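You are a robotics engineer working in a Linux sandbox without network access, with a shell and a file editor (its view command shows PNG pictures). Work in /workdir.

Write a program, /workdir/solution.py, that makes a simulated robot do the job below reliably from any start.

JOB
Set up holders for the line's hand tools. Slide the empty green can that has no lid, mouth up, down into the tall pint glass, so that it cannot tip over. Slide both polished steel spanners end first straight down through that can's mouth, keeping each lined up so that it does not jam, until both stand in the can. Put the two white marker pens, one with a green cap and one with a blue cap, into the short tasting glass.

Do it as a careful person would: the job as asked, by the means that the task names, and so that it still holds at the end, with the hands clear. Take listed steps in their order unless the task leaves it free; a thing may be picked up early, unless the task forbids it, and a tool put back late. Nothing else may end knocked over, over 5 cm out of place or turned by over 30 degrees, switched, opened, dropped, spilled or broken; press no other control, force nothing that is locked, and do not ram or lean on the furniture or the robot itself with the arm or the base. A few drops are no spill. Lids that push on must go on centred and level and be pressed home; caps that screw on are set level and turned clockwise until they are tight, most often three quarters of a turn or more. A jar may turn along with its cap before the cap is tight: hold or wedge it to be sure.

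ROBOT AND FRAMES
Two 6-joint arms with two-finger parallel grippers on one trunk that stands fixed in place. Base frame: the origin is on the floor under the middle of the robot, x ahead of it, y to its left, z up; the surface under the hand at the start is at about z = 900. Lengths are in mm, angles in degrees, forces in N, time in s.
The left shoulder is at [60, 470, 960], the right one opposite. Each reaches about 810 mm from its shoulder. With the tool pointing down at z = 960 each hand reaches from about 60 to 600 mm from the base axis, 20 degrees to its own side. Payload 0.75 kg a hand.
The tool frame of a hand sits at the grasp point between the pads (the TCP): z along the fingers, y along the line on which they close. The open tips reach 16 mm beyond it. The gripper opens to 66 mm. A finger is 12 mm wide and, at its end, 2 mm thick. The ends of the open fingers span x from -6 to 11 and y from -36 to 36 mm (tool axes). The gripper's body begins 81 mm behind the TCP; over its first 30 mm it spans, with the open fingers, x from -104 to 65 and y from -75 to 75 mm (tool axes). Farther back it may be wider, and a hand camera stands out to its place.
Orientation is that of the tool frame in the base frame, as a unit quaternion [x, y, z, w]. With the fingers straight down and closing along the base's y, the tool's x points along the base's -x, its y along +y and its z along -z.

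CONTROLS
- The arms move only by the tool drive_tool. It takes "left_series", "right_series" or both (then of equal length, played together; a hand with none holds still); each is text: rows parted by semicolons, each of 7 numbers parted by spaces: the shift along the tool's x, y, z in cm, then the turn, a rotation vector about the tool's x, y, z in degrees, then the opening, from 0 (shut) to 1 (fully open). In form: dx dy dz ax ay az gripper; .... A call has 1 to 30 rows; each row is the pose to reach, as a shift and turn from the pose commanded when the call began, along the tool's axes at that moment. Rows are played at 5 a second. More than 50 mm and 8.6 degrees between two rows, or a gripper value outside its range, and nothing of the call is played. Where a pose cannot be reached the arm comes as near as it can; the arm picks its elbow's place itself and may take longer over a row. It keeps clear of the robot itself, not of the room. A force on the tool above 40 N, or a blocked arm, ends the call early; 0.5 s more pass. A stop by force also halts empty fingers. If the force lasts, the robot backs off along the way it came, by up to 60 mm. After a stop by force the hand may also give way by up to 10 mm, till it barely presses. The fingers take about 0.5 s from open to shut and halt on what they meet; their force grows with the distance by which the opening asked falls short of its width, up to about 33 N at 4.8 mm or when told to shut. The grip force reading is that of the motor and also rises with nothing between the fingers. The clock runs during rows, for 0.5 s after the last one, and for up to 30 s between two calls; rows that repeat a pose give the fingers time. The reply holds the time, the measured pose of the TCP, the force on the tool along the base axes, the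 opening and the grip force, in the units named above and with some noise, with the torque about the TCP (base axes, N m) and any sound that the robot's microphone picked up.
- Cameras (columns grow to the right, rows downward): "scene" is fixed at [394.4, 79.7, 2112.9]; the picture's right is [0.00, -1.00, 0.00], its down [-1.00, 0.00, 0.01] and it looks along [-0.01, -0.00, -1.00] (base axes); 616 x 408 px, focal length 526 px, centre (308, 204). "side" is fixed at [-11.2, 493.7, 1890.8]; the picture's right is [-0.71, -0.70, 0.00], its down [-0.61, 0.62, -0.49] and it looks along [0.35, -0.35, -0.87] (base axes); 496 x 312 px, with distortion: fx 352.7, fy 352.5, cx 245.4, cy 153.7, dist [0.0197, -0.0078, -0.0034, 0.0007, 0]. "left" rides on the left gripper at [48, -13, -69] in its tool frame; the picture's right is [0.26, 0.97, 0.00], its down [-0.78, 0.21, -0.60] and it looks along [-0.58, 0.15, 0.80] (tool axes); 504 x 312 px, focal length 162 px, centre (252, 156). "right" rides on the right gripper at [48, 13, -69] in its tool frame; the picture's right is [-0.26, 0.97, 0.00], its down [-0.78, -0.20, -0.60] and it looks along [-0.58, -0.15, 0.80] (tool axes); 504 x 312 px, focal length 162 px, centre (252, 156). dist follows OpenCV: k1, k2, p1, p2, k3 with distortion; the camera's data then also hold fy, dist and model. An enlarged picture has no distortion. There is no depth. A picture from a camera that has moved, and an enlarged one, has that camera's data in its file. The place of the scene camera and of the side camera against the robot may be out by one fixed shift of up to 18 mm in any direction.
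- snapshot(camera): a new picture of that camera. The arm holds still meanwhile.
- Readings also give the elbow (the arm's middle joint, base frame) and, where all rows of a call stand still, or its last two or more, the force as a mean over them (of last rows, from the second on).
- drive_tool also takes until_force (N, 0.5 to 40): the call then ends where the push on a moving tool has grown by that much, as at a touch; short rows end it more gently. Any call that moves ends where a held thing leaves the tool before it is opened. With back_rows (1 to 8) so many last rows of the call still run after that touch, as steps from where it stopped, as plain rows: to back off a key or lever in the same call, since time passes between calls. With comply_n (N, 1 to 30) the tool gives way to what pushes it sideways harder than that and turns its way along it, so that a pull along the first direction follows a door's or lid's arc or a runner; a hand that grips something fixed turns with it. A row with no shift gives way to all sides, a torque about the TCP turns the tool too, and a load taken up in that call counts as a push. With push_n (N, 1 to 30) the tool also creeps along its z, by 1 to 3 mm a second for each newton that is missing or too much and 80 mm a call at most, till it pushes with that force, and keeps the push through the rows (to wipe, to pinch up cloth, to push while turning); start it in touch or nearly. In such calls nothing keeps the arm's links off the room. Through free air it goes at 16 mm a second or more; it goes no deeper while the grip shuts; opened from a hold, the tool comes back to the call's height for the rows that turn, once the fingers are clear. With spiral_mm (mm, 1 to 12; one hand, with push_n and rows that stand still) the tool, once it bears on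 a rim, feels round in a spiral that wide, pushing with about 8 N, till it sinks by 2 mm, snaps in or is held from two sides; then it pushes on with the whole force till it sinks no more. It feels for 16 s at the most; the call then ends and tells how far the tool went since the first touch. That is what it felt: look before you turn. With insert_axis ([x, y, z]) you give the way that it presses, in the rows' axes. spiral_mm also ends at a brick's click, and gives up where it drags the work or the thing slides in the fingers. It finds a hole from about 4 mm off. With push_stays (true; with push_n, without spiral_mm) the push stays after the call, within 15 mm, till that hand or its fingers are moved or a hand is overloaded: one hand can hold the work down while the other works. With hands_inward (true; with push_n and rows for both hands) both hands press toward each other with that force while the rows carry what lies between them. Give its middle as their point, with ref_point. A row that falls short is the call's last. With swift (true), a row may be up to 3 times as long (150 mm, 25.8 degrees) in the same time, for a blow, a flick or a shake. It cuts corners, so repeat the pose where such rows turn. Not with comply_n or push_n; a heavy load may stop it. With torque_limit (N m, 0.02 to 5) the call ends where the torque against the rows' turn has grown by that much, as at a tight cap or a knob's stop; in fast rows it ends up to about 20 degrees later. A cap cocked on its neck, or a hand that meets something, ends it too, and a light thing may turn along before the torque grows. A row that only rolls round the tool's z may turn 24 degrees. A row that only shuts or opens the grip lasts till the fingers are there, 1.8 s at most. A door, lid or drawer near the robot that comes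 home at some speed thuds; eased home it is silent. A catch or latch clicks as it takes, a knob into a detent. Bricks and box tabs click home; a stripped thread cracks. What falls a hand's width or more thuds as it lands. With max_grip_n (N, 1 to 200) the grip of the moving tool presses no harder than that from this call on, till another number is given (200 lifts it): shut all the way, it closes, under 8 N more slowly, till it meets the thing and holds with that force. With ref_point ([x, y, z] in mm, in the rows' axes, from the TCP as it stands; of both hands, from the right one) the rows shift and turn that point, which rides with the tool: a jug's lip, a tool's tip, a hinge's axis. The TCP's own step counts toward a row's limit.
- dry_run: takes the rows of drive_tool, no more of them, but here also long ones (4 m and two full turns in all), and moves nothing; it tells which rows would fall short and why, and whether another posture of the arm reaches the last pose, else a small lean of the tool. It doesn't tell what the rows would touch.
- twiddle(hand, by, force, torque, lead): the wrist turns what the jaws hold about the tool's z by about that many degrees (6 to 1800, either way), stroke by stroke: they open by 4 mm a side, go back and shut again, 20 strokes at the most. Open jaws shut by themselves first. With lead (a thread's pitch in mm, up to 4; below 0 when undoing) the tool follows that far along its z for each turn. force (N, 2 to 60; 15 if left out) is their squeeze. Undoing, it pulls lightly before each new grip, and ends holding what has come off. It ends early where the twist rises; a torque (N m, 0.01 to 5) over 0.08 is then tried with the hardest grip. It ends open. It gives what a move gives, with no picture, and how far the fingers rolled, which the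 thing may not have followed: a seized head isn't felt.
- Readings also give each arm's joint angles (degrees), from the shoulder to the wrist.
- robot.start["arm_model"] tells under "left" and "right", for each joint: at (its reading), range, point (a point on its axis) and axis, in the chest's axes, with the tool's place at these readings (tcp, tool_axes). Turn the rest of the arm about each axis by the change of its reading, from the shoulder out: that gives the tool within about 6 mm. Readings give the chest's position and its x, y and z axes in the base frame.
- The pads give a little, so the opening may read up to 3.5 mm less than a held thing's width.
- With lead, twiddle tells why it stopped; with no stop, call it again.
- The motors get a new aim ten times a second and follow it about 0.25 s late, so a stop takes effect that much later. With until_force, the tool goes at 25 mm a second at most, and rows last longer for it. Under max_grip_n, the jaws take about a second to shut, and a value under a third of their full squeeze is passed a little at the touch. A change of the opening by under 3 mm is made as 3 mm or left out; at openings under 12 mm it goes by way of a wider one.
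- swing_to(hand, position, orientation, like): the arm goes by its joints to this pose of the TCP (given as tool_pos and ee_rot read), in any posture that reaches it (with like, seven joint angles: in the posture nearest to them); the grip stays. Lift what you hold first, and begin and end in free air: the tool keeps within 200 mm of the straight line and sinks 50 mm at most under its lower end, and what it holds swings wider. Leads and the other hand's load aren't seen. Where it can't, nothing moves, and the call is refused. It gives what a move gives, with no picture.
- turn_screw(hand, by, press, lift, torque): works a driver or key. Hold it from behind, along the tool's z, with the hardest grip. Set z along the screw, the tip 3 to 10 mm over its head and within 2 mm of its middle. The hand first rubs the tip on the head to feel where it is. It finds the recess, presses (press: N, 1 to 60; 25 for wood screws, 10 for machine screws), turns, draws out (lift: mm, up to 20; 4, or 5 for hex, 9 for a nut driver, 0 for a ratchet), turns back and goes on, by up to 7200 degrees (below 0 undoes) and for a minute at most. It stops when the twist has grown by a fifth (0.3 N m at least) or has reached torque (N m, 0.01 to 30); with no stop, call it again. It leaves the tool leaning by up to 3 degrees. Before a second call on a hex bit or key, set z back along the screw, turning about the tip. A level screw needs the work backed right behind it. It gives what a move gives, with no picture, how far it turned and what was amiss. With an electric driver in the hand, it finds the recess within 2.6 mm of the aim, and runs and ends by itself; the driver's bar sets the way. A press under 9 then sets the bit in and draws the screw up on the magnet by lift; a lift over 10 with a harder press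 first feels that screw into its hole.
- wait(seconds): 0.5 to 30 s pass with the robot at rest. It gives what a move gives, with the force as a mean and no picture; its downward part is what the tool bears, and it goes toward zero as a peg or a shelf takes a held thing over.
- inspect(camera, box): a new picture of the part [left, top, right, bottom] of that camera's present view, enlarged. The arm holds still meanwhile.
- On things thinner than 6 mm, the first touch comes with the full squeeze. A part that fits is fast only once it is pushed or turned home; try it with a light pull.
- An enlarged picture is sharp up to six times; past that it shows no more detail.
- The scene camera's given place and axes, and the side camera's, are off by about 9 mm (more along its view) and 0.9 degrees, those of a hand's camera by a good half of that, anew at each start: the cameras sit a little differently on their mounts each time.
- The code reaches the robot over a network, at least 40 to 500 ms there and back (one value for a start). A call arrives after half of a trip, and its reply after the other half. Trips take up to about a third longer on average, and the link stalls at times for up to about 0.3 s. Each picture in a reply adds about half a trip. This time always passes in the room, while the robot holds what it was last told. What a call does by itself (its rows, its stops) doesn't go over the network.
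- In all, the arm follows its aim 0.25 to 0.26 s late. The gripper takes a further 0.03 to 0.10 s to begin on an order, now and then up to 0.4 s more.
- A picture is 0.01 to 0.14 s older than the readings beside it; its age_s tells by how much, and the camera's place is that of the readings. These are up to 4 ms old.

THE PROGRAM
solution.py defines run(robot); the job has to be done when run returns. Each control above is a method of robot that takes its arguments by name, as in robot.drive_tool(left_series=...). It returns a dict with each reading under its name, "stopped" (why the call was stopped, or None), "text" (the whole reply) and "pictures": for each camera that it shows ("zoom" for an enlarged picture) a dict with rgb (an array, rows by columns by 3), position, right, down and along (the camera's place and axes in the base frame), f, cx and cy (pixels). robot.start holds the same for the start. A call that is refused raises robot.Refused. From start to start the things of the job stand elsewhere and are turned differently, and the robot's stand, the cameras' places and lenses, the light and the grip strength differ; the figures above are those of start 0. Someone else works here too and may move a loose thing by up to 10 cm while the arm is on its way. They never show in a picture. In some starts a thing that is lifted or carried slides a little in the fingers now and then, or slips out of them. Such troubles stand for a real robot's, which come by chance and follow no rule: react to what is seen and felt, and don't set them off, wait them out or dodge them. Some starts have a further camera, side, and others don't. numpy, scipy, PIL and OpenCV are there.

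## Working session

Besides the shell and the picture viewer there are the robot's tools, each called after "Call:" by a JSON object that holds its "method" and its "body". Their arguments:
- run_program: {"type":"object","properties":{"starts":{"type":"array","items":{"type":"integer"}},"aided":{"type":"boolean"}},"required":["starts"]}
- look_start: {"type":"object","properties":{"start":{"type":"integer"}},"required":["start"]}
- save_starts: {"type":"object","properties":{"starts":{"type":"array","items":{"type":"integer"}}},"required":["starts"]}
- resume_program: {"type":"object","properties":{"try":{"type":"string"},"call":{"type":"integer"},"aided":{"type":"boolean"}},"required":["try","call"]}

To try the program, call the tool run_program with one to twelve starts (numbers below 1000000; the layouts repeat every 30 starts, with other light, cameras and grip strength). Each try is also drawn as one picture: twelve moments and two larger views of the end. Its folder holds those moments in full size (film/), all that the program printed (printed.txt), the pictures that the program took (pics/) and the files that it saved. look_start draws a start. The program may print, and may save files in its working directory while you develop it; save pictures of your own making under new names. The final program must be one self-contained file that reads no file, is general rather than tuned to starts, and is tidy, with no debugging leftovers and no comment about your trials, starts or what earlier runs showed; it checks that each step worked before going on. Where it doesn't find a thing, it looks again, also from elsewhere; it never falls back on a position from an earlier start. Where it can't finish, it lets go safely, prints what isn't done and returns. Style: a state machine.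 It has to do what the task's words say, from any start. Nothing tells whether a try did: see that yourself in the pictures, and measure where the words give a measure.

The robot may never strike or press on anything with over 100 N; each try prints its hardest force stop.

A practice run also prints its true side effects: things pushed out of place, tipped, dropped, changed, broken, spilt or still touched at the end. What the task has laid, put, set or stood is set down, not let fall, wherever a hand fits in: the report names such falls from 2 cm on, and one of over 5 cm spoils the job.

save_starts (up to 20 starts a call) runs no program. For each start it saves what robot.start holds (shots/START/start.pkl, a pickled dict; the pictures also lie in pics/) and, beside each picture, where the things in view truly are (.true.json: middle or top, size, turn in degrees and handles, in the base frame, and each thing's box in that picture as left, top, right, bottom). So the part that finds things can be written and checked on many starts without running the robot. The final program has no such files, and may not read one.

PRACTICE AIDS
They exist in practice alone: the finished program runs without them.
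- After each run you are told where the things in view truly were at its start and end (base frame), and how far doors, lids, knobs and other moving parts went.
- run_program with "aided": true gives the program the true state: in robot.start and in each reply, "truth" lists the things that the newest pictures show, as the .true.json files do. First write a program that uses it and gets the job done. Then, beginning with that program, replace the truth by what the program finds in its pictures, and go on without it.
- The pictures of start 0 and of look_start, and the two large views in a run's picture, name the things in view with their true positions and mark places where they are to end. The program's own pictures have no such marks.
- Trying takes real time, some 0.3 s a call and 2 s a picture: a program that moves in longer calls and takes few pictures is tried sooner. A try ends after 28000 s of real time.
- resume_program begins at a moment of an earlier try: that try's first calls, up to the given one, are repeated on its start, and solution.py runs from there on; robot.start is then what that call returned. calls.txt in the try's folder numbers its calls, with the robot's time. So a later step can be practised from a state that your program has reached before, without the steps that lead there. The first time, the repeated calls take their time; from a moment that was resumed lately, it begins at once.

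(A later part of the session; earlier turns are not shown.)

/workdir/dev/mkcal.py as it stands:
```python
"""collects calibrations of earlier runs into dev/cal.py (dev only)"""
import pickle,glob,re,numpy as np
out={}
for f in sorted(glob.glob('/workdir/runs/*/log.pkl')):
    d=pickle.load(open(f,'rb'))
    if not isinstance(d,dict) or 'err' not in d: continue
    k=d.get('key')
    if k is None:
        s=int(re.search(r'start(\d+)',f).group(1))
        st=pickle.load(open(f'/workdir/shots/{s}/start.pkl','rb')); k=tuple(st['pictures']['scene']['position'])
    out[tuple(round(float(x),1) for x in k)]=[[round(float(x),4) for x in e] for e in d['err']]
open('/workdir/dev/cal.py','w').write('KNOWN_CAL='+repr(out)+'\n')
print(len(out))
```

Call:
{"method": "run_program", "body": {"starts": [8,9,10,11,12,13,14,15,16,17,21,25], "aided": true}}

```text
start 8: the program ran to its end; ended at 672 s after 391 calls; force stops 0; side effects: none; picture: runs/024_start8/film.png
truly, at the start (base frame, mm): open can middle [574.0, -15.0, 977.0], turned -97.0 degrees; sample glass middle [680.0, 195.0, 975.0], turned -117.0 degrees; spanner middle [546.0, 85.0, 904.0], turned 17.0 degrees; rail spanner middle [447.0, 212.0, 904.0], turned 143.0 degrees; marker pen middle [582.0, -209.0, 909.0], turned -83.0 degrees; tasting glass middle [732.0, -170.0, 946.0], turned -81.0 degrees; marker pen middle [485.0, -235.0, 909.0], turned 140.0 degrees; pilsner can middle [624.0, -720.0, 978.0], turned -85.0 degrees; green start button middle [700.0, -543.0, 967.0], slid to -0.0 (shut 0.0, open 5.0)
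truly, at the end (base frame, mm): open can middle [678.0, 194.0, 1024.0], turned -74.0 degrees; sample glass middle [680.0, 195.0, 975.0], turned -117.0 degrees; spanner middle [675.0, 185.0, 1037.0], turned -47.0 degrees; rail spanner middle [668.0, 192.0, 1037.0], turned -152.0 degrees; marker pen middle [722.0, -165.0, 980.0], turned 18.0 degrees; tasting glass middle [732.0, -170.0, 946.0], turned -81.0 degrees; marker pen middle [746.0, -192.0, 979.0], turned -68.0 degrees; pilsner can middle [624.0, -720.0, 978.0], turned -85.0 degrees
truly, parts that move: green start button slides from 0 (shut) to 5 (open) mm: -0 at the start, -0 to -0 on the way, -0 at the end; speed dial turns from -60 (shut) to 60 (open) degrees: 0 at the start, 0 to 0 on the way, 0 at the end; red stop button slides from 0 (shut) to 5 (open) mm: -0 at the start, -0 to -0 on the way, -0 at the end; emergency stop slides from 0 (shut) to 7 (open) mm: 0 at the start, 0 to 0 on the way, 0 at the end
approach: the spanner is no longer where it was
done
clock 669 real 872

start 9: the program ran to its end; ended at 1009 s after 553 calls; force stops 0; side effects: none; picture: runs/024_start9/film.png
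truly, at the start (base frame, mm): open can middle [430.0, 47.0, 977.0], turned -137.0 degrees; sample glass middle [636.0, 173.0, 975.0], turned -58.0 degrees; spanner middle [471.0, 277.0, 904.0], turned 73.0 degrees; rail spanner middle [324.0, 162.0, 904.0], turned 16.0 degrees; marker pen middle [492.0, -206.0, 909.0], turned -122.0 degrees; tasting glass middle [612.0, -175.0, 946.0], turned -28.0 degrees; marker pen middle [360.0, -115.0, 909.0], turned 136.0 degrees; can tab middle [535.0, -619.0, 1054.0], turned to -0.0 degrees (shut 0.0, open 85.0); pilsner can middle [524.0, -620.0, 978.0], turned -85.0 degrees; green start button middle [600.0, -443.0, 967.0], slid to -0.0 (shut 0.0, open 5.0); red stop button middle [600.0, -517.0, 967.0], slid to -0.0 (shut 0.0, open 5.0); dark ale can middle [612.0, -661.0, 1023.0], turned 28.0 degrees; dark ale can middle [524.0, -740.0, 978.0], turned -50.0 degrees; emergency stop middle [665.0, -524.0, 985.0], slid to 0.0 (shut 0.0, open 7.0); speed dial middle [663.0, -446.0, 971.0], turned to 0.0 degrees (shut -60.0, open 60.0); batch card middle [600.0, -310.0, 901.0], turned 0.0 degrees
truly, at the end (base frame, mm): open can middle [638.0, 176.0, 1024.0], turned -92.0 degrees; sample glass middle [636.0, 173.0, 975.0], turned -58.0 degrees; spanner middle [636.0, 189.0, 1037.0], turned -127.0 degrees; rail spanner middle [651.0, 171.0, 1037.0], turned 178.0 degrees; marker pen middle [616.0, -200.0, 979.0], turned -87.0 degrees; tasting glass middle [612.0, -175.0, 946.0], turned -28.0 degrees; marker pen middle [596.0, -163.0, 980.0], turned 1.0 degrees; can tab middle [535.0, -619.0, 1054.0], turned to -0.0 degrees (shut 0.0, open 85.0); pilsner can middle [524.0, -620.0, 978.0], turned -85.0 degrees; green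 start button middle [600.0, -443.0, 967.0], slid to -0.0 (shut 0.0, open 5.0); red stop button middle [600.0, -517.0, 967.0], slid to -0.0 (shut 0.0, open 5.0); dark ale can middle [612.0, -661.0, 1023.0], turned 28.0 degrees; dark ale can middle [524.0, -740.0, 978.0], turned -50.0 degrees; emergency stop middle [665.0, -524.0, 985.0], slid to 0.0 (shut 0.0, open 7.0); speed dial middle [663.0, -446.0, 971.0], turned to 0.0 degrees (shut -60.0, open 60.0); batch card middle [600.0, -310.0, 901.0], turned 0.0 degrees
truly, parts that move: can tab turns from 0 (shut) to 85 (open) degrees: -0 at the start, -0 to -0 on the way, -0 at the end; green start button slides from 0 (shut) to 5 (open) mm: -0 at the start, -0 to -0 on the way, -0 at the end; red stop button slides from 0 (shut) to 5 (open) mm: -0 at the start, -0 to -0 on the way, -0 at the end; emergency stop slides from 0 (shut) to 7 (open) mm: 0 at the start, 0 to 0 on the way, 0 at the end; speed dial turns from -60 (shut) to 60 (open) degrees: 0 at the start, 0 to 0 on the way, 0 at the end
approach: the spanner is no longer where it was
spanner: it does not come into line
spanner: it does not come into line
done
clock 1003 real 1314

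start 10: the program ran to its end; ended at 661 s after 434 calls; force stops 0; side effects: none; picture: runs/024_start10/film.png
truly, at the start (base frame, mm): open can middle [394.0, -8.0, 977.0], turned 99.0 degrees; sample glass middle [540.0, 147.0, 975.0], turned -153.0 degrees; spanner middle [396.0, 200.0, 904.0], turned 94.0 degrees; rail spanner middle [330.0, 150.0, 904.0], turned -90.0 degrees; marker pen middle [360.0, -277.0, 909.0], turned -172.0 degrees; tasting glass middle [563.0, -69.0, 946.0], turned 28.0 degrees; marker pen middle [404.0, -134.0, 909.0], turned 170.0 degrees; can tab middle [585.0, -669.0, 1054.0], turned to -0.0 degrees (shut 0.0, open 85.0); pilsner can middle [574.0, -670.0, 978.0], turned -85.0 degrees; green start button middle [650.0, -493.0, 967.0], slid to -0.0 (shut 0.0, open 5.0); red stop button middle [650.0, -567.0, 967.0], slid to -0.0 (shut 0.0, open 5.0); batch card middle [650.0, -360.0, 901.0], turned 0.0 degrees
truly, at the end (base frame, mm): open can middle [541.0, 147.0, 1024.0], turned 127.0 degrees; sample glass middle [540.0, 147.0, 975.0], turned -153.0 degrees; spanner middle [532.0, 141.0, 1037.0], turned 74.0 degrees; rail spanner middle [551.0, 136.0, 1037.0], turned 132.0 degrees; marker pen middle [567.0, -92.0, 979.0], turned 87.0 degrees; tasting glass middle [563.0, -69.0, 946.0], turned 28.0 degrees; marker pen middle [551.0, -63.0, 980.0], turned -45.0 degrees; can tab middle [585.0, -669.0, 1054.0], turned to -0.0 degrees (shut 0.0, open 85.0); pilsner can middle [574.0, -670.0, 978.0], turned -85.0 degrees; green start button middle [650.0, -493.0, 967.0], slid to -0.0 (shut 0.0, open 5.0); red stop button middle [650.0, -567.0, 967.0], slid to -0.0 (shut 0.0, open 5.0)
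truly, parts that move: can tab turns from 0 (shut) to 85 (open) degrees: -0 at the start, -0 to -0 on the way, -0 at the end; green start button slides from 0 (shut) to 5 (open) mm: -0 at the start, -0 to -0 on the way, -0 at the end; red stop button slides from 0 (shut) to 5 (open) mm: -0 at the start, -0 to -0 on the way, -0 at the end; speed dial turns from -60 (shut) to 60 (open) degrees: 0 at the start, 0 to 0 on the way, 0 at the end; emergency stop slides from 0 (shut) to 7 (open) mm: 0 at the start, 0 to 0 on the way, 0 at the end
done
clock 660 real 870

start 11: the program ran to its end; ended at 1108 s after 773 calls; force stops 0; side effects: none; picture: runs/024_start11/film.png
truly, at the start (base frame, mm): open can middle [422.0, -10.0, 977.0], turned 38.0 degrees; sample glass middle [542.0, 105.0, 975.0], turned 169.0 degrees; spanner middle [441.0, 342.0, 904.0], turned -100.0 degrees; rail spanner middle [341.0, 324.0, 904.0], turned 122.0 degrees; marker pen middle [382.0, -230.0, 909.0], turned 49.0 degrees; tasting glass middle [566.0, -57.0, 946.0], turned -149.0 degrees; marker pen middle [372.0, -122.0, 909.0], turned -4.0 degrees; can tab middle [535.0, -619.0, 1054.0], turned to -0.0 degrees (shut 0.0, open 85.0); pilsner can middle [524.0, -620.0, 978.0], turned -85.0 degrees; green start button middle [600.0, -443.0, 967.0], slid to -0.0 (shut 0.0, open 5.0); red stop button middle [600.0, -517.0, 967.0], slid to -0.0 (shut 0.0, open 5.0); dark ale can middle [612.0, -661.0, 1023.0], turned 28.0 degrees; dark ale can middle [524.0, -740.0, 978.0], turned -50.0 degrees; emergency stop middle [665.0, -524.0, 985.0], slid to 0.0 (shut 0.0, open 7.0); speed dial middle [663.0, -446.0, 971.0], turned to 0.0 degrees (shut -60.0,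 open 60.0); dark ale can middle [612.0, -728.0, 1023.0], turned -3.0 degrees
truly, at the end (base frame, mm): open can middle [545.0, 111.0, 1023.0], turned 57.0 degrees; sample glass middle [548.0, 113.0, 975.0], turned 169.0 degrees; spanner middle [529.0, 116.0, 1036.0], turned 11.0 degrees; rail spanner middle [541.0, 105.0, 1035.0], turned 46.0 degrees; marker pen middle [557.0, -46.0, 980.0], turned 174.0 degrees; tasting glass middle [566.0, -57.0, 946.0], turned -148.0 degrees; marker pen middle [584.0, -72.0, 979.0], turned 139.0 degrees; can tab middle [535.0, -619.0, 1054.0], turned to -0.0 degrees (shut 0.0, open 85.0); pilsner can middle [524.0, -620.0, 978.0], turned -85.0 degrees; green start button middle [600.0, -443.0, 967.0], slid to -0.0 (shut 0.0, open 5.0); red stop button middle [600.0, -517.0, 967.0], slid to -0.0 (shut 0.0, open 5.0); dark ale can middle [612.0, -661.0, 1023.0], turned 28.0 degrees; dark ale can middle [524.0, -740.0, 978.0], turned -50.0 degrees; emergency stop middle [665.0, -524.0, 985.0], slid to 0.0 (shut 0.0, open 7.0); speed dial middle [663.0, -446.0, 971.0], turned to 0.0 degrees (shut -60.0, open 60.0); batch card middle [600.0, -310.0, 901.0], turned 0.0 degrees
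truly, parts that move: can tab turns from 0 (shut) to 85 (open) degrees: -0 at the start, -0 to -0 on the way, -0 at the end; green start button slides from 0 (shut) to 5 (open) mm: -0 at the start, -0 to -0 on the way, -0 at the end; red stop button slides from 0 (shut) to 5 (open) mm: -0 at the start, -0 to -0 on the way, -0 at the end; emergency stop slides from 0 (shut) to 7 (open) mm: 0 at the start, 0 to 0 on the way, 0 at the end; speed dial turns from -60 (shut) to 60 (open) degrees: 0 at the start, 0 to 0 on the way, 0 at the end; can tab turns from 0 (shut) to 85 (open) degrees: -0 at the start, -0 to -0 on the way, -0 at the end; can tab turns from 0 (shut) to 85 (open) degrees: -0 at the start, -0 to -0 on the way, -0 at the end
approach: the spanner is no longer where it was
spanner: it does not come into line
spanner: it does not come into line
spanner: it does not come into line
spanner: it met something on its way down
spanner: it does not come into line
align: the spanner has slipped out of the fingers
grasp: the right arm was stopped: stopped in row 7 (right hand): the held thing left the tool; the commanded pose is now the measured one
not done: 1 spanner(s) not in the can
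clock 1106 real 1612

start 12: the program ran to its end; ended at 822 s after 616 calls; force stops 2, the hardest at 40 N; side effects: none; picture: runs/024_start12/film.png
truly, at the start (base frame, mm): open can middle [484.0, 158.0, 977.0], turned -82.0 degrees; sample glass middle [560.0, 259.0, 975.0], turned -82.0 degrees; spanner middle [468.0, 324.0, 904.0], turned -98.0 degrees; rail spanner middle [305.0, 266.0, 904.0], turned -63.0 degrees; marker pen middle [443.0, -120.0, 909.0], turned -1.0 degrees; tasting glass middle [517.0, 46.0, 946.0], turned -159.0 degrees; marker pen middle [305.0, 28.0, 909.0], turned -130.0 degrees; can tab middle [535.0, -519.0, 1054.0], turned to -0.0 degrees (shut 0.0, open 85.0); can tab middle [520.0, -630.0, 1054.0], turned to -0.0 degrees (shut 0.0, open 85.0); pilsner can middle [524.0, -520.0, 978.0], turned -85.0 degrees; can tab middle [608.0, -552.0, 1099.0], turned to -0.0 degrees (shut 0.0, open 85.0); dark ale can middle [524.0, -640.0, 978.0], turned -50.0 degrees; can tab middle [601.0, -628.0, 1099.0], turned to -0.0 degrees (shut 0.0, open 85.0); dark ale can middle [612.0, -561.0, 1023.0], turned 28.0 degrees; red stop button middle [600.0, -417.0, 967.0], slid to -0.0 (shut 0.0, open 5.0); dark ale can middle [612.0, -628.0, 1023.0], turned -3.0 degrees
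truly, at the end (base frame, mm): open can middle [563.0, 255.0, 1023.0], turned -104.0 degrees; sample glass middle [561.0, 258.0, 975.0], turned -84.0 degrees; spanner middle [567.0, 242.0, 1035.0], turned 60.0 degrees; rail spanner middle [569.0, 249.0, 1035.0], turned 134.0 degrees; marker pen middle [529.0, 65.0, 979.0], turned 59.0 degrees; tasting glass middle [517.0, 46.0, 946.0], turned -159.0 degrees; marker pen middle [109.0, 164.0, 56.0], turned -46.0 degrees; can tab middle [535.0, -519.0, 1054.0], turned to -0.0 degrees (shut 0.0, open 85.0); can tab middle [520.0, -630.0, 1054.0], turned to -0.0 degrees (shut 0.0, open 85.0); pilsner can middle [524.0, -520.0, 978.0], turned -85.0 degrees; can tab middle [608.0, -552.0, 1099.0], turned to -0.0 degrees (shut 0.0, open 85.0); dark ale can middle [524.0, -640.0, 978.0], turned -50.0 degrees; can tab middle [601.0, -628.0, 1099.0], turned to -0.0 degrees (shut 0.0, open 85.0); dark ale can middle [612.0, -561.0, 1023.0], turned 28.0 degrees; red stop button middle [600.0, -417.0, 967.0], slid to -0.0 (shut 0.0, open 5.0); dark ale can middle [612.0, -628.0, 1023.0], turned -3.0 degrees
truly, parts that move: can tab turns from 0 (shut) to 85 (open) degrees: -0 at the start, -0 to -0 on the way, -0 at the end; can tab turns from 0 (shut) to 85 (open) degrees: -0 at the start, -0 to -0 on the way, -0 at the end; can tab turns from 0 (shut) to 85 (open) degrees: -0 at the start, -0 to -0 on the way, -0 at the end; can tab turns from 0 (shut) to 85 (open) degrees: -0 at the start, -0 to -0 on the way, -0 at the end; red stop button slides from 0 (shut) to 5 (open) mm: -0 at the start, -0 to -0 on the way, -0 at the end; green start button slides from 0 (shut) to 5 (open) mm: -0 at the start, -0 to -0 on the way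, -0 at the end; speed dial turns from -60 (shut) to 60 (open) degrees: 0 at the start, 0 to 0 on the way, 0 at the end; emergency stop slides from 0 (shut) to 7 (open) mm: 0 at the start, 0 to 0 on the way, 0 at the end
grasp: the left arm was stopped: stopped in row 1 (left hand): the force on the tool passed its limit at 40 N (the readings are from after the stop); the commanded pose is now the measured one
grasp: the left arm was stopped: stopped in row 1 (left hand): the force on the tool passed its limit at 40 N (the readings are from after the stop); the commanded pose is now the measured one
spanner: it met something on its way down
carry: the right arm was stopped: stopped in row 12 (right hand): the held thing left the tool; the commanded pose is now the measured one
grasp: the left arm was stopped: stopped in row 7 (left hand): the held thing left the tool; the commanded pose is now the measured one
not done: 2 spanner(s) not in the can; 1 pen(s) not in the tasting glass
clock 821 real 1113

start 13: the program ran to its end; ended at 732 s after 410 calls; force stops 0; side effects: none; picture: runs/024_start13/film.png
truly, at the start (base frame, mm): open can middle [486.0, 41.0, 977.0], turned -25.0 degrees; sample glass middle [550.0, 167.0, 975.0], turned -55.0 degrees; spanner middle [465.0, 313.0, 904.0], turned -7.0 degrees; rail spanner middle [321.0, 162.0, 904.0], turned -120.0 degrees; marker pen middle [454.0, -231.0, 909.0], turned -88.0 degrees; tasting glass middle [563.0, -170.0, 946.0], turned -98.0 degrees; marker pen middle [299.0, -2.0, 909.0], turned -176.0 degrees; pilsner can middle [524.0, -670.0, 978.0], turned -85.0 degrees; green start button middle [600.0, -493.0, 967.0], slid to -0.0 (shut 0.0, open 5.0); red stop button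 middle [600.0, -567.0, 967.0], slid to -0.0 (shut 0.0, open 5.0); speed dial middle [663.0, -496.0, 971.0], turned to 0.0 degrees (shut -60.0, open 60.0); batch card middle [600.0, -360.0, 901.0], turned 0.0 degrees; emergency stop middle [665.0, -574.0, 985.0], slid to 0.0 (shut 0.0, open 7.0); dark ale can middle [612.0, -711.0, 1023.0], turned 28.0 degrees; dark ale can middle [524.0, -790.0, 978.0], turned -50.0 degrees
truly, at the end (base frame, mm): open can middle [551.0, 168.0, 1024.0], turned -39.0 degrees; sample glass middle [550.0, 167.0, 975.0], turned -55.0 degrees; spanner middle [561.0, 157.0, 1038.0], turned 158.0 degrees; rail spanner middle [548.0, 172.0, 1038.0], turned -138.0 degrees; marker pen middle [555.0, -164.0, 980.0], turned 69.0 degrees; tasting glass middle [563.0, -170.0, 946.0], turned -98.0 degrees; marker pen middle [570.0, -194.0, 979.0], turned -84.0 degrees; pilsner can middle [524.0, -670.0, 978.0], turned -85.0 degrees; green start button middle [600.0, -493.0, 967.0], slid to -0.0 (shut 0.0, open 5.0); red stop button middle [600.0, -567.0, 967.0], slid to -0.0 (shut 0.0, open 5.0); speed dial middle [663.0, -496.0, 971.0], turned to 0.0 degrees (shut -60.0, open 60.0); batch card middle [600.0, -360.0, 901.0], turned 0.0 degrees; emergency stop middle [665.0, -574.0, 985.0], slid to 0.0 (shut 0.0, open 7.0); dark ale can middle [612.0, -711.0, 1023.0], turned 28.0 degrees; dark ale can middle [524.0, -790.0, 978.0], turned -50.0 degrees
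truly, parts that move: green start button slides from 0 (shut) to 5 (open) mm: -0 at the start, -0 to -0 on the way, -0 at the end; red stop button slides from 0 (shut) to 5 (open) mm: -0 at the start, -0 to -0 on the way, -0 at the end; speed dial turns from -60 (shut) to 60 (open) degrees: 0 at the start, 0 to 0 on the way, 0 at the end; emergency stop slides from 0 (shut) to 7 (open) mm: 0 at the start, 0 to 0 on the way, 0 at the end; can tab turns from 0 (shut) to 85 (open) degrees: -0 at the start, -0 to -0 on the way, -0 at the end
approach: the pen is no longer where it was
done
clock 730 real 900

start 14: the program ran to its end; ended at 690 s after 441 calls; force stops 0; side effects: none; picture: runs/024_start14/film.png
truly, at the start (base frame, mm): open can middle [549.0, 150.0, 977.0], turned -90.0 degrees; sample glass middle [623.0, 267.0, 975.0], turned -147.0 degrees; spanner middle [449.0, 311.0, 904.0], turned 59.0 degrees; rail spanner middle [307.0, 230.0, 904.0], turned 128.0 degrees; marker pen middle [486.0, -124.0, 909.0], turned -62.0 degrees; tasting glass middle [647.0, -47.0, 946.0], turned -23.0 degrees; marker pen middle [441.0, 121.0, 909.0], turned 73.0 degrees; can tab middle [535.0, -519.0, 1054.0], turned to -0.0 degrees (shut 0.0, open 85.0); pilsner can middle [524.0, -520.0, 978.0], turned -85.0 degrees; can tab middle [608.0, -552.0, 1099.0], turned to -0.0 degrees (shut 0.0, open 85.0); dark ale can middle [524.0, -640.0, 978.0], turned -50.0 degrees; can tab middle [601.0, -628.0, 1099.0], turned to -0.0 degrees (shut 0.0, open 85.0); dark ale can middle [612.0, -561.0, 1023.0], turned 28.0 degrees; red stop button middle [600.0, -417.0, 967.0], slid to -0.0 (shut 0.0, open 5.0); dark ale can middle [612.0,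 -628.0, 1023.0], turned -3.0 degrees; green start button middle [600.0, -343.0, 967.0], slid to -0.0 (shut 0.0, open 5.0)
truly, at the end (base frame, mm): open can middle [625.0, 269.0, 1023.0], turned -78.0 degrees; sample glass middle [623.0, 268.0, 975.0], turned -147.0 degrees; spanner middle [620.0, 282.0, 1037.0], turned -133.0 degrees; rail spanner middle [632.0, 260.0, 1037.0], turned 119.0 degrees; marker pen middle [664.0, -67.0, 979.0], turned -53.0 degrees; tasting glass middle [647.0, -47.0, 946.0], turned -23.0 degrees; marker pen middle [636.0, -40.0, 980.0], turned 5.0 degrees; can tab middle [535.0, -519.0, 1054.0], turned to -0.0 degrees (shut 0.0, open 85.0); pilsner can middle [524.0, -520.0, 978.0], turned -85.0 degrees; can tab middle [608.0, -552.0, 1099.0], turned to -0.0 degrees (shut 0.0, open 85.0); dark ale can middle [524.0, -640.0, 978.0], turned -50.0 degrees; can tab middle [601.0, -628.0, 1099.0], turned to -0.0 degrees (shut 0.0, open 85.0); dark ale can middle [612.0, -561.0, 1023.0], turned 28.0 degrees; red stop button middle [600.0, -417.0, 967.0], slid to -0.0 (shut 0.0, open 5.0); dark ale can middle [612.0, -628.0, 1023.0], turned -3.0 degrees; green start button middle [600.0, -343.0, 967.0], slid to -0.0 (shut 0.0, open 5.0)
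truly, parts that move: can tab turns from 0 (shut) to 85 (open) degrees: -0 at the start, -0 to -0 on the way, -0 at the end; can tab turns from 0 (shut) to 85 (open) degrees: -0 at the start, -0 to -0 on the way, -0 at the end; can tab turns from 0 (shut) to 85 (open) degrees: -0 at the start, -0 to -0 on the way, -0 at the end; red stop button slides from 0 (shut) to 5 (open) mm: -0 at the start, -0 to -0 on the way, -0 at the end; green start button slides from 0 (shut) to 5 (open) mm: -0 at the start, -0 to -0 on the way, -0 at the end; speed dial turns from -60 (shut) to 60 (open) degrees: 0 at the start, 0 to 0 on the way, 0 at the end; emergency stop slides from 0 (shut) to 7 (open) mm: 0 at the start, 0 to 0 on the way, 0 at the end; can tab turns from 0 (shut) to 85 (open) degrees: -0 at the start, -0 to -0 on the way, -0 at the end
approach: the spanner is no longer where it was
done
clock 688 real 903

start 15: the program ran to its end; ended at 639 s after 392 calls; force stops 0; side effects: none; picture: runs/024_start15/film.png
truly, at the start (base frame, mm): open can middle [406.0, -9.0, 977.0], turned 178.0 degrees; sample glass middle [587.0, 176.0, 975.0], turned -16.0 degrees; spanner middle [366.0, 266.0, 904.0], turned 117.0 degrees; rail spanner middle [314.0, 105.0, 904.0], turned -35.0 degrees; marker pen middle [399.0, -147.0, 909.0], turned 124.0 degrees; tasting glass middle [572.0, -130.0, 946.0], turned -80.0 degrees; marker pen middle [297.0, -188.0, 909.0], turned -118.0 degrees; can tab middle [535.0, -669.0, 1054.0], turned to -0.0 degrees (shut 0.0, open 85.0); pilsner can middle [524.0, -670.0, 978.0], turned -85.0 degrees; green start button middle [600.0, -493.0, 967.0], slid to -0.0 (shut 0.0, open 5.0); red stop button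 middle [600.0, -567.0, 967.0], slid to -0.0 (shut 0.0, open 5.0); can tab middle [608.0, -702.0, 1099.0], turned to -0.0 degrees (shut 0.0, open 85.0); can tab middle [520.0, -780.0, 1054.0], turned to -0.0 degrees (shut 0.0, open 85.0); speed dial middle [663.0, -496.0, 971.0], turned to 0.0 degrees (shut -60.0, open 60.0); batch card middle [600.0, -360.0, 901.0], turned 0.0 degrees; emergency stop middle [665.0, -574.0, 985.0], slid to 0.0 (shut 0.0, open 7.0)
truly, at the end (base frame, mm): open can middle [587.0, 176.0, 1024.0], turned -130.0 degrees; sample glass middle [587.0, 176.0, 975.0], turned -16.0 degrees; spanner middle [575.0, 173.0, 1037.0], turned 47.0 degrees; rail spanner middle [596.0, 166.0, 1038.0], turned 142.0 degrees; marker pen middle [575.0, -154.0, 979.0], turned 91.0 degrees; tasting glass middle [572.0, -130.0, 946.0], turned -80.0 degrees; marker pen middle [563.0, -122.0, 980.0], turned 98.0 degrees; can tab middle [535.0, -669.0, 1054.0], turned to -0.0 degrees (shut 0.0, open 85.0); pilsner can middle [524.0, -670.0, 978.0], turned -85.0 degrees; green start button middle [600.0, -493.0, 967.0], slid to -0.0 (shut 0.0, open 5.0); red stop button middle [600.0, -567.0, 967.0], slid to -0.0 (shut 0.0, open 5.0); can tab middle [608.0, -702.0, 1099.0], turned to -0.0 degrees (shut 0.0, open 85.0); can tab middle [520.0, -780.0, 1054.0], turned to -0.0 degrees (shut 0.0, open 85.0); speed dial middle [663.0, -496.0, 971.0], turned to 0.0 degrees (shut -60.0, open 60.0); batch card middle [600.0, -360.0, 901.0], turned 0.0 degrees; emergency stop middle [665.0, -574.0, 985.0], slid to 0.0 (shut 0.0, open 7.0)
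truly, parts that move: can tab turns from 0 (shut) to 85 (open) degrees: -0 at the start, -0 to -0 on the way, -0 at the end; green start button slides from 0 (shut) to 5 (open) mm: -0 at the start, -0 to -0 on the way, -0 at the end; red stop button slides from 0 (shut) to 5 (open) mm: -0 at the start, -0 to -0 on the way, -0 at the end; can tab turns from 0 (shut) to 85 (open) degrees: -0 at the start, -0 to -0 on the way, -0 at the end; can tab turns from 0 (shut) to 85 (open) degrees: -0 at the start, -0 to -0 on the way, -0 at the end; speed dial turns from -60 (shut) to 60 (open) degrees: 0 at the start, 0 to 0 on the way, 0 at the end; emergency stop slides from 0 (shut) to 7 (open) mm: 0 at the start, 0 to 0 on the way, 0 at the end; can tab turns from 0 (shut) to 85 (open) degrees: -0 at the start, -0 to -0 on the way, -0 at the end
grasp: the left arm was stopped: stopped in row 7 (left hand): the held thing left the tool; the commanded pose is now the measured one
done
clock 638 real 813

start 16: the program ran to its end; ended at 692 s after 422 calls; force stops 0; side effects: none; picture: runs/024_start16/film.png
truly, at the start (base frame, mm): open can middle [470.0, 55.0, 977.0], turned 15.0 degrees; sample glass middle [584.0, 211.0, 975.0], turned 131.0 degrees; spanner middle [486.0, 285.0, 904.0], turned -91.0 degrees; rail spanner middle [353.0, 246.0, 904.0], turned -32.0 degrees; marker pen middle [427.0, -251.0, 909.0], turned -25.0 degrees; tasting glass middle [579.0, -35.0, 946.0], turned -73.0 degrees; marker pen middle [387.0, 15.0, 909.0], turned -89.0 degrees; can tab middle [585.0, -619.0, 1054.0], turned to -0.0 degrees (shut 0.0, open 85.0); pilsner can middle [574.0, -620.0, 978.0], turned -85.0 degrees; green start button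 middle [650.0, -443.0, 967.0], slid to -0.0 (shut 0.0, open 5.0); red stop button middle [650.0, -517.0, 967.0], slid to -0.0 (shut 0.0, open 5.0); dark ale can middle [574.0, -740.0, 978.0], turned -50.0 degrees; dark ale can middle [662.0, -661.0, 1023.0], turned 28.0 degrees
truly, at the end (base frame, mm): open can middle [585.0, 209.0, 1023.0], turned 65.0 degrees; sample glass middle [584.0, 211.0, 975.0], turned 131.0 degrees; spanner middle [593.0, 197.0, 1036.0], turned 119.0 degrees; rail spanner middle [578.0, 218.0, 1037.0], turned 7.0 degrees; marker pen middle [597.0, -50.0, 979.0], turned 141.0 degrees; tasting glass middle [579.0, -35.0, 946.0], turned -73.0 degrees; marker pen middle [567.0, -21.0, 980.0], turned -47.0 degrees; can tab middle [585.0, -619.0, 1054.0], turned to -0.0 degrees (shut 0.0, open 85.0); pilsner can middle [574.0, -620.0, 978.0], turned -85.0 degrees; green start button middle [650.0, -443.0, 967.0], slid to -0.0 (shut 0.0, open 5.0); red stop button middle [650.0, -517.0, 967.0], slid to -0.0 (shut 0.0, open 5.0); dark ale can middle [574.0, -740.0, 978.0], turned -50.0 degrees; dark ale can middle [662.0, -661.0, 1023.0], turned 28.0 degrees
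truly, parts that move: can tab turns from 0 (shut) to 85 (open) degrees: -0 at the start, -0 to -0 on the way, -0 at the end; green start button slides from 0 (shut) to 5 (open) mm: -0 at the start, -0 to -0 on the way, -0 at the end; red stop button slides from 0 (shut) to 5 (open) mm: -0 at the start, -0 to -0 on the way, -0 at the end; speed dial turns from -60 (shut) to 60 (open) degrees: 0 at the start, 0 to 0 on the way, 0 at the end; emergency stop slides from 0 (shut) to 7 (open) mm: 0 at the start, 0 to 0 on the way, 0 at the end
carry: the right arm was stopped: stopped in row 9 (right hand): the held thing left the tool; the commanded pose is now the measured one
done
clock 691 real 880

start 17: the program ran to its end; ended at 910 s after 461 calls; force stops 0; side effects: none; picture: runs/024_start17/film.png
truly, at the start (base frame, mm): open can middle [458.0, 86.0, 977.0], turned -51.0 degrees; sample glass middle [701.0, 153.0, 975.0], turned -93.0 degrees; spanner middle [505.0, 346.0, 904.0], turned -86.0 degrees; rail spanner middle [411.0, 311.0, 904.0], turned -113.0 degrees; marker pen middle [438.0, -209.0, 909.0], turned 130.0 degrees; tasting glass middle [657.0, -151.0, 946.0], turned -168.0 degrees; marker pen middle [412.0, -48.0, 909.0], turned -178.0 degrees; can tab middle [635.0, -619.0, 1054.0], turned to -0.0 degrees (shut 0.0, open 85.0); pilsner can middle [624.0, -620.0, 978.0], turned -85.0 degrees; green start button middle [700.0, -443.0, 967.0], slid to -0.0 (shut 0.0, open 5.0); red stop button middle [700.0, -517.0, 967.0], slid to -0.0 (shut 0.0, open 5.0)
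truly, at the end (base frame, mm): open can middle [699.0, 155.0, 1023.0], turned -28.0 degrees; sample glass middle [701.0, 153.0, 975.0], turned -93.0 degrees; spanner middle [691.0, 148.0, 1036.0], turned 33.0 degrees; rail spanner middle [708.0, 147.0, 1064.0], turned 174.0 degrees; marker pen middle [652.0, -173.0, 979.0], turned 71.0 degrees; tasting glass middle [657.0, -151.0, 946.0], turned -168.0 degrees; marker pen middle [650.0, -139.0, 980.0], turned 47.0 degrees; can tab middle [635.0, -619.0, 1054.0], turned to -0.0 degrees (shut 0.0, open 85.0); pilsner can middle [624.0, -620.0, 978.0], turned -85.0 degrees; green start button middle [700.0, -443.0, 967.0], slid to -0.0 (shut 0.0, open 5.0); red stop button middle [700.0, -517.0, 967.0], slid to -0.0 (shut 0.0, open 5.0)
truly, parts that move: can tab turns from 0 (shut) to 85 (open) degrees: -0 at the start, -0 to -0 on the way, -0 at the end; green start button slides from 0 (shut) to 5 (open) mm: -0 at the start, -0 to -0 on the way, -0 at the end; red stop button slides from 0 (shut) to 5 (open) mm: -0 at the start, -0 to -0 on the way, -0 at the end; speed dial turns from -60 (shut) to 60 (open) degrees: 0 at the start, 0 to 0 on the way, 0 at the end; emergency stop slides from 0 (shut) to 7 (open) mm: 0 at the start, 0 to 0 on the way, 0 at the end
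can: it met something on its way down
done
clock 905 real 1135

start 21: the program ran to its end; ended at 1180 s after 733 calls; force stops 0; side effects: none; picture: runs/024_start21/film.png
truly, at the start (base frame, mm): open can middle [539.0, 0.0, 977.0], turned -90.0 degrees; sample glass middle [649.0, 92.0, 975.0], turned -128.0 degrees; spanner middle [475.0, 183.0, 904.0], turned 80.0 degrees; rail spanner middle [372.0, 148.0, 904.0], turned 107.0 degrees; marker pen middle [480.0, -180.0, 909.0], turned -110.0 degrees; tasting glass middle [646.0, -269.0, 946.0], turned 71.0 degrees; marker pen middle [409.0, -86.0, 909.0], turned -76.0 degrees; pilsner can middle [524.0, -670.0, 978.0], turned -85.0 degrees; green start button middle [600.0, -493.0, 967.0], slid to -0.0 (shut 0.0, open 5.0); red stop button middle [600.0, -567.0, 967.0], slid to -0.0 (shut 0.0, open 5.0); can tab middle [520.0, -780.0, 1054.0], turned to -0.0 degrees (shut 0.0, open 85.0); speed dial middle [663.0, -496.0, 971.0], turned to 0.0 degrees (shut -60.0, open 60.0); batch card middle [600.0, -360.0, 901.0], turned 0.0 degrees; emergency stop middle [665.0, -574.0, 985.0], slid to 0.0 (shut 0.0, open 7.0); dark ale can middle [612.0, -711.0, 1023.0], turned 28.0 degrees; dark ale can middle [524.0, -790.0, 978.0], turned -50.0 degrees
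truly, at the end (base frame, mm): open can middle [649.0, 91.0, 1023.0], turned -81.0 degrees; sample glass middle [649.0, 92.0, 975.0], turned -128.0 degrees; spanner middle [647.0, 81.0, 1037.0], turned -77.0 degrees; rail spanner middle [661.0, 81.0, 1037.0], turned 126.0 degrees; marker pen middle [646.0, -294.0, 978.0], turned -100.0 degrees; tasting glass middle [646.0, -269.0, 946.0], turned 71.0 degrees; marker pen middle [641.0, -260.0, 980.0], turned -10.0 degrees; pilsner can middle [524.0, -670.0, 978.0], turned -85.0 degrees; green start button middle [600.0, -493.0, 967.0], slid to -0.0 (shut 0.0, open 5.0); red stop button middle [600.0, -567.0, 967.0], slid to -0.0 (shut 0.0, open 5.0); can tab middle [520.0, -780.0, 1054.0], turned to -0.0 degrees (shut 0.0, open 85.0); speed dial middle [663.0, -496.0, 971.0], turned to 0.0 degrees (shut -60.0, open 60.0); batch card middle [600.0, -360.0, 901.0], turned 0.0 degrees; emergency stop middle [665.0, -574.0, 985.0], slid to 0.0 (shut 0.0, open 7.0); dark ale can middle [612.0, -711.0, 1023.0], turned 28.0 degrees; dark ale can middle [524.0, -790.0, 978.0], turned -50.0 degrees
truly, parts that move: green start button slides from 0 (shut) to 5 (open) mm: -0 at the start, -0 to -0 on the way, -0 at the end; red stop button slides from 0 (shut) to 5 (open) mm: -0 at the start, -0 to -0 on the way, -0 at the end; can tab turns from 0 (shut) to 85 (open) degrees: -0 at the start, -0 to -0 on the way, -0 at the end; speed dial turns from -60 (shut) to 60 (open) degrees: 0 at the start, 0 to 0 on the way, 0 at the end; emergency stop slides from 0 (shut) to 7 (open) mm: 0 at the start, 0 to 0 on the way, 0 at the end
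grasp: the left arm was stopped: stopped in row 9 (left hand): the held thing left the tool; the commanded pose is now the measured one
grasp: the left arm was stopped: stopped in row 9 (left hand): the held thing left the tool; the commanded pose is now the measured one
approach: the spanner is no longer where it was
spanner: it does not come into line
spanner: it is not seen in the fingers
spanner: it takes another posture
spanner: it takes another posture
spanner: it met something on its way down
spanner: it takes another posture
spanner: it takes another posture
spanner: it takes another posture
spanner: it takes another posture
spanner: it takes another posture
done
clock 1180 real 1542

start 25: the program ran to its end; ended at 771 s after 410 calls; force stops 0; side effects: none; picture: runs/024_start25/film.png
truly, at the start (base frame, mm): open can middle [464.0, -76.0, 977.0], turned 40.0 degrees; sample glass middle [587.0, 57.0, 975.0], turned 27.0 degrees; spanner middle [475.0, 84.0, 904.0], turned -102.0 degrees; rail spanner middle [357.0, 106.0, 904.0], turned -121.0 degrees; marker pen middle [378.0, -265.0, 909.0], turned -89.0 degrees; tasting glass middle [630.0, -166.0, 946.0], turned -59.0 degrees; marker pen middle [482.0, -264.0, 909.0], turned -21.0 degrees; green start button middle [600.0, -543.0, 967.0], slid to -0.0 (shut 0.0, open 5.0); pilsner can middle [524.0, -720.0, 978.0], turned -85.0 degrees; red stop button middle [600.0, -617.0, 967.0], slid to -0.0 (shut 0.0, open 5.0); batch card middle [600.0, -410.0, 901.0], turned 0.0 degrees; speed dial middle [663.0, -546.0, 971.0], turned to 0.0 degrees (shut -60.0, open 60.0); emergency stop middle [665.0, -624.0, 985.0], slid to 0.0 (shut 0.0, open 7.0); can tab middle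 [520.0, -830.0, 1054.0], turned to -0.0 degrees (shut 0.0, open 85.0); dark ale can middle [612.0, -761.0, 1023.0], turned 28.0 degrees
truly, at the end (base frame, mm): open can middle [587.0, 57.0, 1024.0], turned 63.0 degrees; sample glass middle [587.0, 57.0, 975.0], turned 27.0 degrees; spanner middle [583.0, 53.0, 1036.0], turned 96.0 degrees; rail spanner middle [597.0, 49.0, 1037.0], turned 134.0 degrees; marker pen middle [619.0, -148.0, 980.0], turned 34.0 degrees; tasting glass middle [630.0, -166.0, 946.0], turned -59.0 degrees; marker pen middle [630.0, -189.0, 979.0], turned 81.0 degrees; green start button middle [600.0, -543.0, 967.0], slid to -0.0 (shut 0.0, open 5.0); pilsner can middle [524.0, -720.0, 978.0], turned -85.0 degrees; red stop button middle [600.0, -617.0, 967.0], slid to -0.0 (shut 0.0, open 5.0); batch card middle [600.0, -410.0, 901.0], turned 0.0 degrees; speed dial middle [663.0, -546.0, 971.0], turned to 0.0 degrees (shut -60.0, open 60.0); emergency stop middle [665.0, -624.0, 985.0], slid to 0.0 (shut 0.0, open 7.0); dark ale can middle [612.0, -761.0, 1023.0], turned 28.0 degrees
truly, parts that move: green start button slides from 0 (shut) to 5 (open) mm: -0 at the start, -0 to -0 on the way, -0 at the end; red stop button slides from 0 (shut) to 5 (open) mm: -0 at the start, -0 to -0 on the way, -0 at the end; speed dial turns from -60 (shut) to 60 (open) degrees: 0 at the start, 0 to 0 on the way, 0 at the end; emergency stop slides from 0 (shut) to 7 (open) mm: 0 at the start, 0 to 0 on the way, 0 at the end; can tab turns from 0 (shut) to 85 (open) degrees: -0 at the start, -0 to -0 on the way, -0 at the end; bucket handle turns from 93 (shut) to -93 (open) degrees: 93 at the start, 93 to 93 on the way, 93 at the end
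not done: 1 spanner(s) not in the can
clock 768 real 961
```

```bash
cd /workdir; python3 dev/mkcal.py; python3 dev/rep.py '024_start1[0-7]' | cut -c1-150 | grep -v "^024_start11" | awk '/^024/{p=($1!~/start1[12]$/)} p' | head -0; for s in 8 10 13 14 15 16 17 25; do python3 dev/rep.py 024_start$s | cut -c1-160; done
```

```text
20
024_start8 gauge [-1.4  3.3  0. ] aligns 18 picks 6 | ['done', 'clock 669 real 872']
     85 143.2 sight [16] NONE spanner
     86 143.2 sight [17] NONE spanner
     86 143.2 PRINT approach: the spanner is no longer where it was
     241 413.8 INSERT lags [0, -6, -4, -5, -3, -7, -4, -5, -9, 4, 5, 3, 3, -1] op 17.9 miss [-0.4 -1.8 -0.6]
     303 520.8 INSERT lags [-1, 0, 0, 0, -1, 2, -3, -6, -7] op 18.9 miss [-1.8 1.3 -6.6]
024_start10 gauge [ 1.6 -2.   0. ] aligns 17 picks 5 | ['done', 'clock 660 real 870']
024_start13 gauge [-7.8 -0.7  0. ] aligns 14 picks 6 | ['done', 'clock 730 real 900']
     338 607.4 sight [55] NONE pen
     339 607.4 sight [56] NONE pen
     339 607.4 PRINT approach: the pen is no longer where it was
024_start14 gauge [6.  0.1 0.2] aligns 16 picks 6 | ['done', 'clock 688 real 903']
     163 261.1 sight_held [20, 21, 22] spa m[0.36, 0.38, 0.52] d[ 7.7 -3.7 0.1] a5 true-est [4.7 1.1 0.4] tilt 96
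     173 272.2 sight_held [23, 24, 25] spa m[0.32, 0.31, 0.46] d[ 7.8 -3.1 -1.1] a5 true-est [4.7 0.1 0.9] tilt 91
     180 279.2 sight_held [26, 27, 28] spa m[0.39, 0.27, 0.47] d[ 7.2 -3.3 -0.8] a5 true-est [5.2 0.2 0.5] tilt 91
     224 350.6 sight [33] NONE spanner
     225 350.6 sight [34] NONE spanner
     225 350.6 PRINT approach: the spanner is no longer where it was
024_start15 gauge [-2.6  7.   0. ] aligns 13 picks 6 | ['done', 'clock 638 real 813']
     144 236.0 STOP drive_tool stopped in row 7 (left hand): the held thing left the tool; the commanded pose is now the measured one
     144 236.0 PRINT grasp: the left arm was stopped: stopped in row 7 (left hand): the held thing left the tool; the commanded pose is now the measured one
024_start16 gauge [ 0.6 -1.3  0.7] aligns 15 picks 6 | ['done', 'clock 691 real 880']
     115 191.8 INSERT lags [-7, 0, 0, 0, 0, 2, 2, 1, 0, -1, -1, -2] op 57.8 miss [-0.3 0.4 -1.8]
     279 455.9 STOP drive_tool stopped in row 9 (right hand): the held thing left the tool; the commanded pose is now the measured one
     279 455.9 PRINT carry: the right arm was stopped: stopped in row 9 (right hand): the held thing left the tool; the commanded pose is now the measured one
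024_start17 gauge [-0.1  0.9  0. ] aligns 24 picks 5 | ['done', 'clock 905 real 1135']
     107 221.7 PRINT can: it met something on its way down
     109 226.1 INSERT lags [-10, -13, -9] op 56.6 miss [ 2.5 -0.2 -9.4]
     304 599.2 INSERT lags [-2, -4, -4, -4, -2, -8, -7, -5, -8, 6, 3, 4, -2, -7] op 18.0 miss [ 0.3 0.2 -6.3]
024_start25 gauge [ 1.6 -5.6  0.3] aligns 16 picks 5 | ['not done: 1 spanner(s) not in the can', 'clock 768 real 961']
     410 767.5 PRINT not done: 1 spanner(s) not in the can
```

```bash
cd /workdir; sed -n '/ 2[3-9][0-9] \| 30[0-9] \| 31[0-9] /p' runs/024_start17/log.txt | cut -c1-170; grep -A12 "^  9[0-9] " runs/024_start17/log.txt | grep -v nested | head -24 | cut -c1-170; echo; grep "glints\|search\|NONE" runs/024_start25/log.txt | cut -c1-170
```

```text
 237  459.1 INSERT lags [-1, 0, -1, 2, -1, -1, -2, -1, 1, -1, -2, 1, -2, -1, -3] op 18.0 miss [ 0.9 -0.2 -2.8]
 240  466.3 RELEASE 
 244  473.7    sight [47, 48] can m[0.41, 0.44] d[ 0.1 -0.3 -0.4] a0 true-est [-0.2  0.7  1.3] tilt 3
 244  473.7    nested true-est [-0.1  0.6  1.3] tilt 3 lean 2.2
 244  473.7    glints_in 389
 244  473.7 VERIFY 
 252  483.2    nested true-est [-0.1  0.8  1.3] tilt 3 lean 2.3
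 252  483.2    search 49 [('tas', 0.78), ('pen', 0.65), ('pen', 0.53), ('spa', 0.58), ('pin', 0.53), ('can', 0.42)] missing []
 252  483.2 SURVEY 
 252  483.2 CHOOSE spanner left top -1 pitch 74 cost 0.4
 255  502.4    sight [50] spa m[0.66] d[-0.2 -0.5  0. ] a0 true-est [-0.8  1.  -0.5] tilt 1
 259  509.1    sight [51] spa m[0.47] d[-0.2  0.1  0. ] a0 true-est [-0.6  0.9 -0.5] tilt 1
 261  514.2 APPROACH miss [ 0.3 -0.3 -2.6] op 40.0
 263  520.1 GRASP miss [-1.1 -0.1 -3.8] op 18.0
 268  537.7 CARRY 
 272  541.0    sight_held [52, 53, 54] spa m[0.38, 0.26, 0.59] d[0.1 0.7 0.3] a1 true-est [-0.7  1.1  1.1] tilt 104
 272  541.0    sight [52, 53] can m[0.33, 0.39] d[-0.2  0.2 -0.2] a0 true-est [0.1 0.7 1.5] tilt 3
 272  541.0    nested true-est [0.  0.7 1.5] tilt 3 lean 2.4
 281  553.8    sight_held [55, 56, 57] spa m[0.36, 0.27, 0.6] d[ 0.8 -0.2 -0.3] a1 true-est [-1.4  1.8  1.6] tilt 102
 281  553.8    sight [55, 56] can m[0.32, 0.39] d[-0.1 -0.1  0.1] a0 true-est [0.1 0.8 1.3] tilt 3
 281  553.8    nested true-est [0.1 0.8 1.3] tilt 3 lean 2.3
 290  567.4    sight_held [58, 59, 60] spa m[0.52, 0.17, 0.59] d[ 0.7 -0.1 -0.5] a0 true-est [-1.1  1.5  2. ] tilt 100
 290  567.4    sight [58, 59] can m[0.27, 0.39] d[ 0.2 -0.1 -0.3] a0 true-est [-0.1  0.9  1.6] tilt 3
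 290  567.4    nested true-est [-0.   0.8  1.6] tilt 3 lean 2.3
 290  567.4 ALIGN 
 304  599.2 INSERT lags [-2, -4, -4, -4, -2, -8, -7, -5, -8, 6, 3, 4, -2, -7] op 18.0 miss [ 0.3  0.2 -6.3]
 307  606.4 RELEASE 
 311  612.4    sight [61, 62] can m[0.39, 0.33] d[ 0.1 -0.6 -0.9] a0 true-est [-0.2  1.4  1.5] tilt 3
 311  612.4    nested true-est [-0.1  1.1  1.5] tilt 3 lean 2.1
 311  612.4    glints_in 476
 311  612.4 VERIFY 
 319  620.4    nested true-est [-0.2  1.2  1.5] tilt 3 lean 2.2
 319  620.4    search 63 [('tas', 0.78), ('pen', 0.65), ('pen', 0.53), ('pin', 0.48), ('can', 0.38)] missing []
 319  620.4 SURVEY 
 319  620.4 CHOOSE pen right top -1 pitch 90 cost 0.0
  98  206.7    sight_held [6, 7, 8] can m[0.24, 0.5, 0.4] d[-1.4  1.3 -3.8] a2 true-est [-1.8  1.9  3.1] tilt 5
  98  206.7    sight [6, 7] pin m[0.59, 0.79] d[-0.1 -0.1  0.1] a0 true-est [-1.   2.1 -0.3] tilt 0
 106  218.7    sight_held [9, 10, 11] can m[0.31, 0.46, 0.36] d[-2.3  3.2 -3. ] a4 true-est [-2.3  0.8  1.6] tilt 6
 106  218.7    sight [9, 10] pin m[0.59, 0.75] d[ 0.   0.1 -0. ] a0 true-est [-1.   2.  -0.2] tilt 0
 106  218.7 ALIGN 
 107  221.7 PRINT can: it met something on its way down
 109  226.1 INSERT lags [-10, -13, -9] op 56.6 miss [ 2.5 -0.2 -9.4]
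 113  229.4    sight_held [12, 13, 14] can m[0.33, 0.43, 0.32] d[-1.9  3.5 -3. ] a5 true-est [-3.4  1.3  1.6] tilt 5
 113  229.4    sight [12, 13] pin m[0.53, 0.78] d[-0.  -0.  -0.2] a0 true-est [-1.   2.  -0.1] tilt 0
 123  244.4    sight_held [15, 16, 17] can m[0.31, 0.47, 0.33] d[-3.7  3.1 -1.1] a4 true-est [-1.7  1.4 -0. ] tilt 5
 123  244.4    sight [15, 16] pin m[0.57, 0.74] d[ 0.1 -0.1  0.2] a0 true-est [-1.1  2.1 -0.2] tilt 0
 128  250.6    sight_held [18, 19, 20] can m[0.31, 0.46, 0.36] d[-3.6  3.  -1.9] a4 true-est [-1.   1.4  0.5] tilt 6
 128  250.6    sight [18, 19] pin m[0.57, 0.76] d[0.  0.  0.1] a0 true-est [-1.1  2.1 -0.3] tilt 0
 133  257.1    sight_held [21, 22, 23] can m[0.37, 0.48, 0.38] d[-3.6  3.  -2.5] a4 true-est [-0.9  2.   0.6] tilt 5

  64  110.2    sight [0] NONE pint glass
  64  110.2    search 0 [('can', 0.5), ('pin', 0.62), ('tas', 0.76), ('pen', 0.56), ('pen', 0.54), ('spa', 0.63), ('spa', 0.53)] missing []
 131  243.3    search 14 [('tas', 0.77), ('pen', 0.56), ('pen', 0.54), ('spa', 0.63), ('spa', 0.52), ('pin', 0.59), ('can', 0.46)] missing []
 197  371.3    glints_in 426
 205  378.2    search 28 [('tas', 0.77), ('pen', 0.56), ('pen', 0.54), ('spa', 0.53), ('pin', 0.6), ('can', 0.41)] missing []
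 267  504.1    glints_in 614
 275  511.4    search 42 [('tas', 0.77), ('pen', 0.56), ('pen', 0.54), ('pin', 0.61), ('can', 0.38), ('spa', 0.3)] missing []
 338  632.1    sight [56] NONE spanner
 338  632.1    search 56 [('pen', 0.54), ('pin', 0.61), ('tas', 0.69), ('can', 0.38)] missing []
 410  767.5    search 73 [('pin', 0.61), ('tas', 0.66), ('can', 0.38), ('spa', 0.3)] missing []
```

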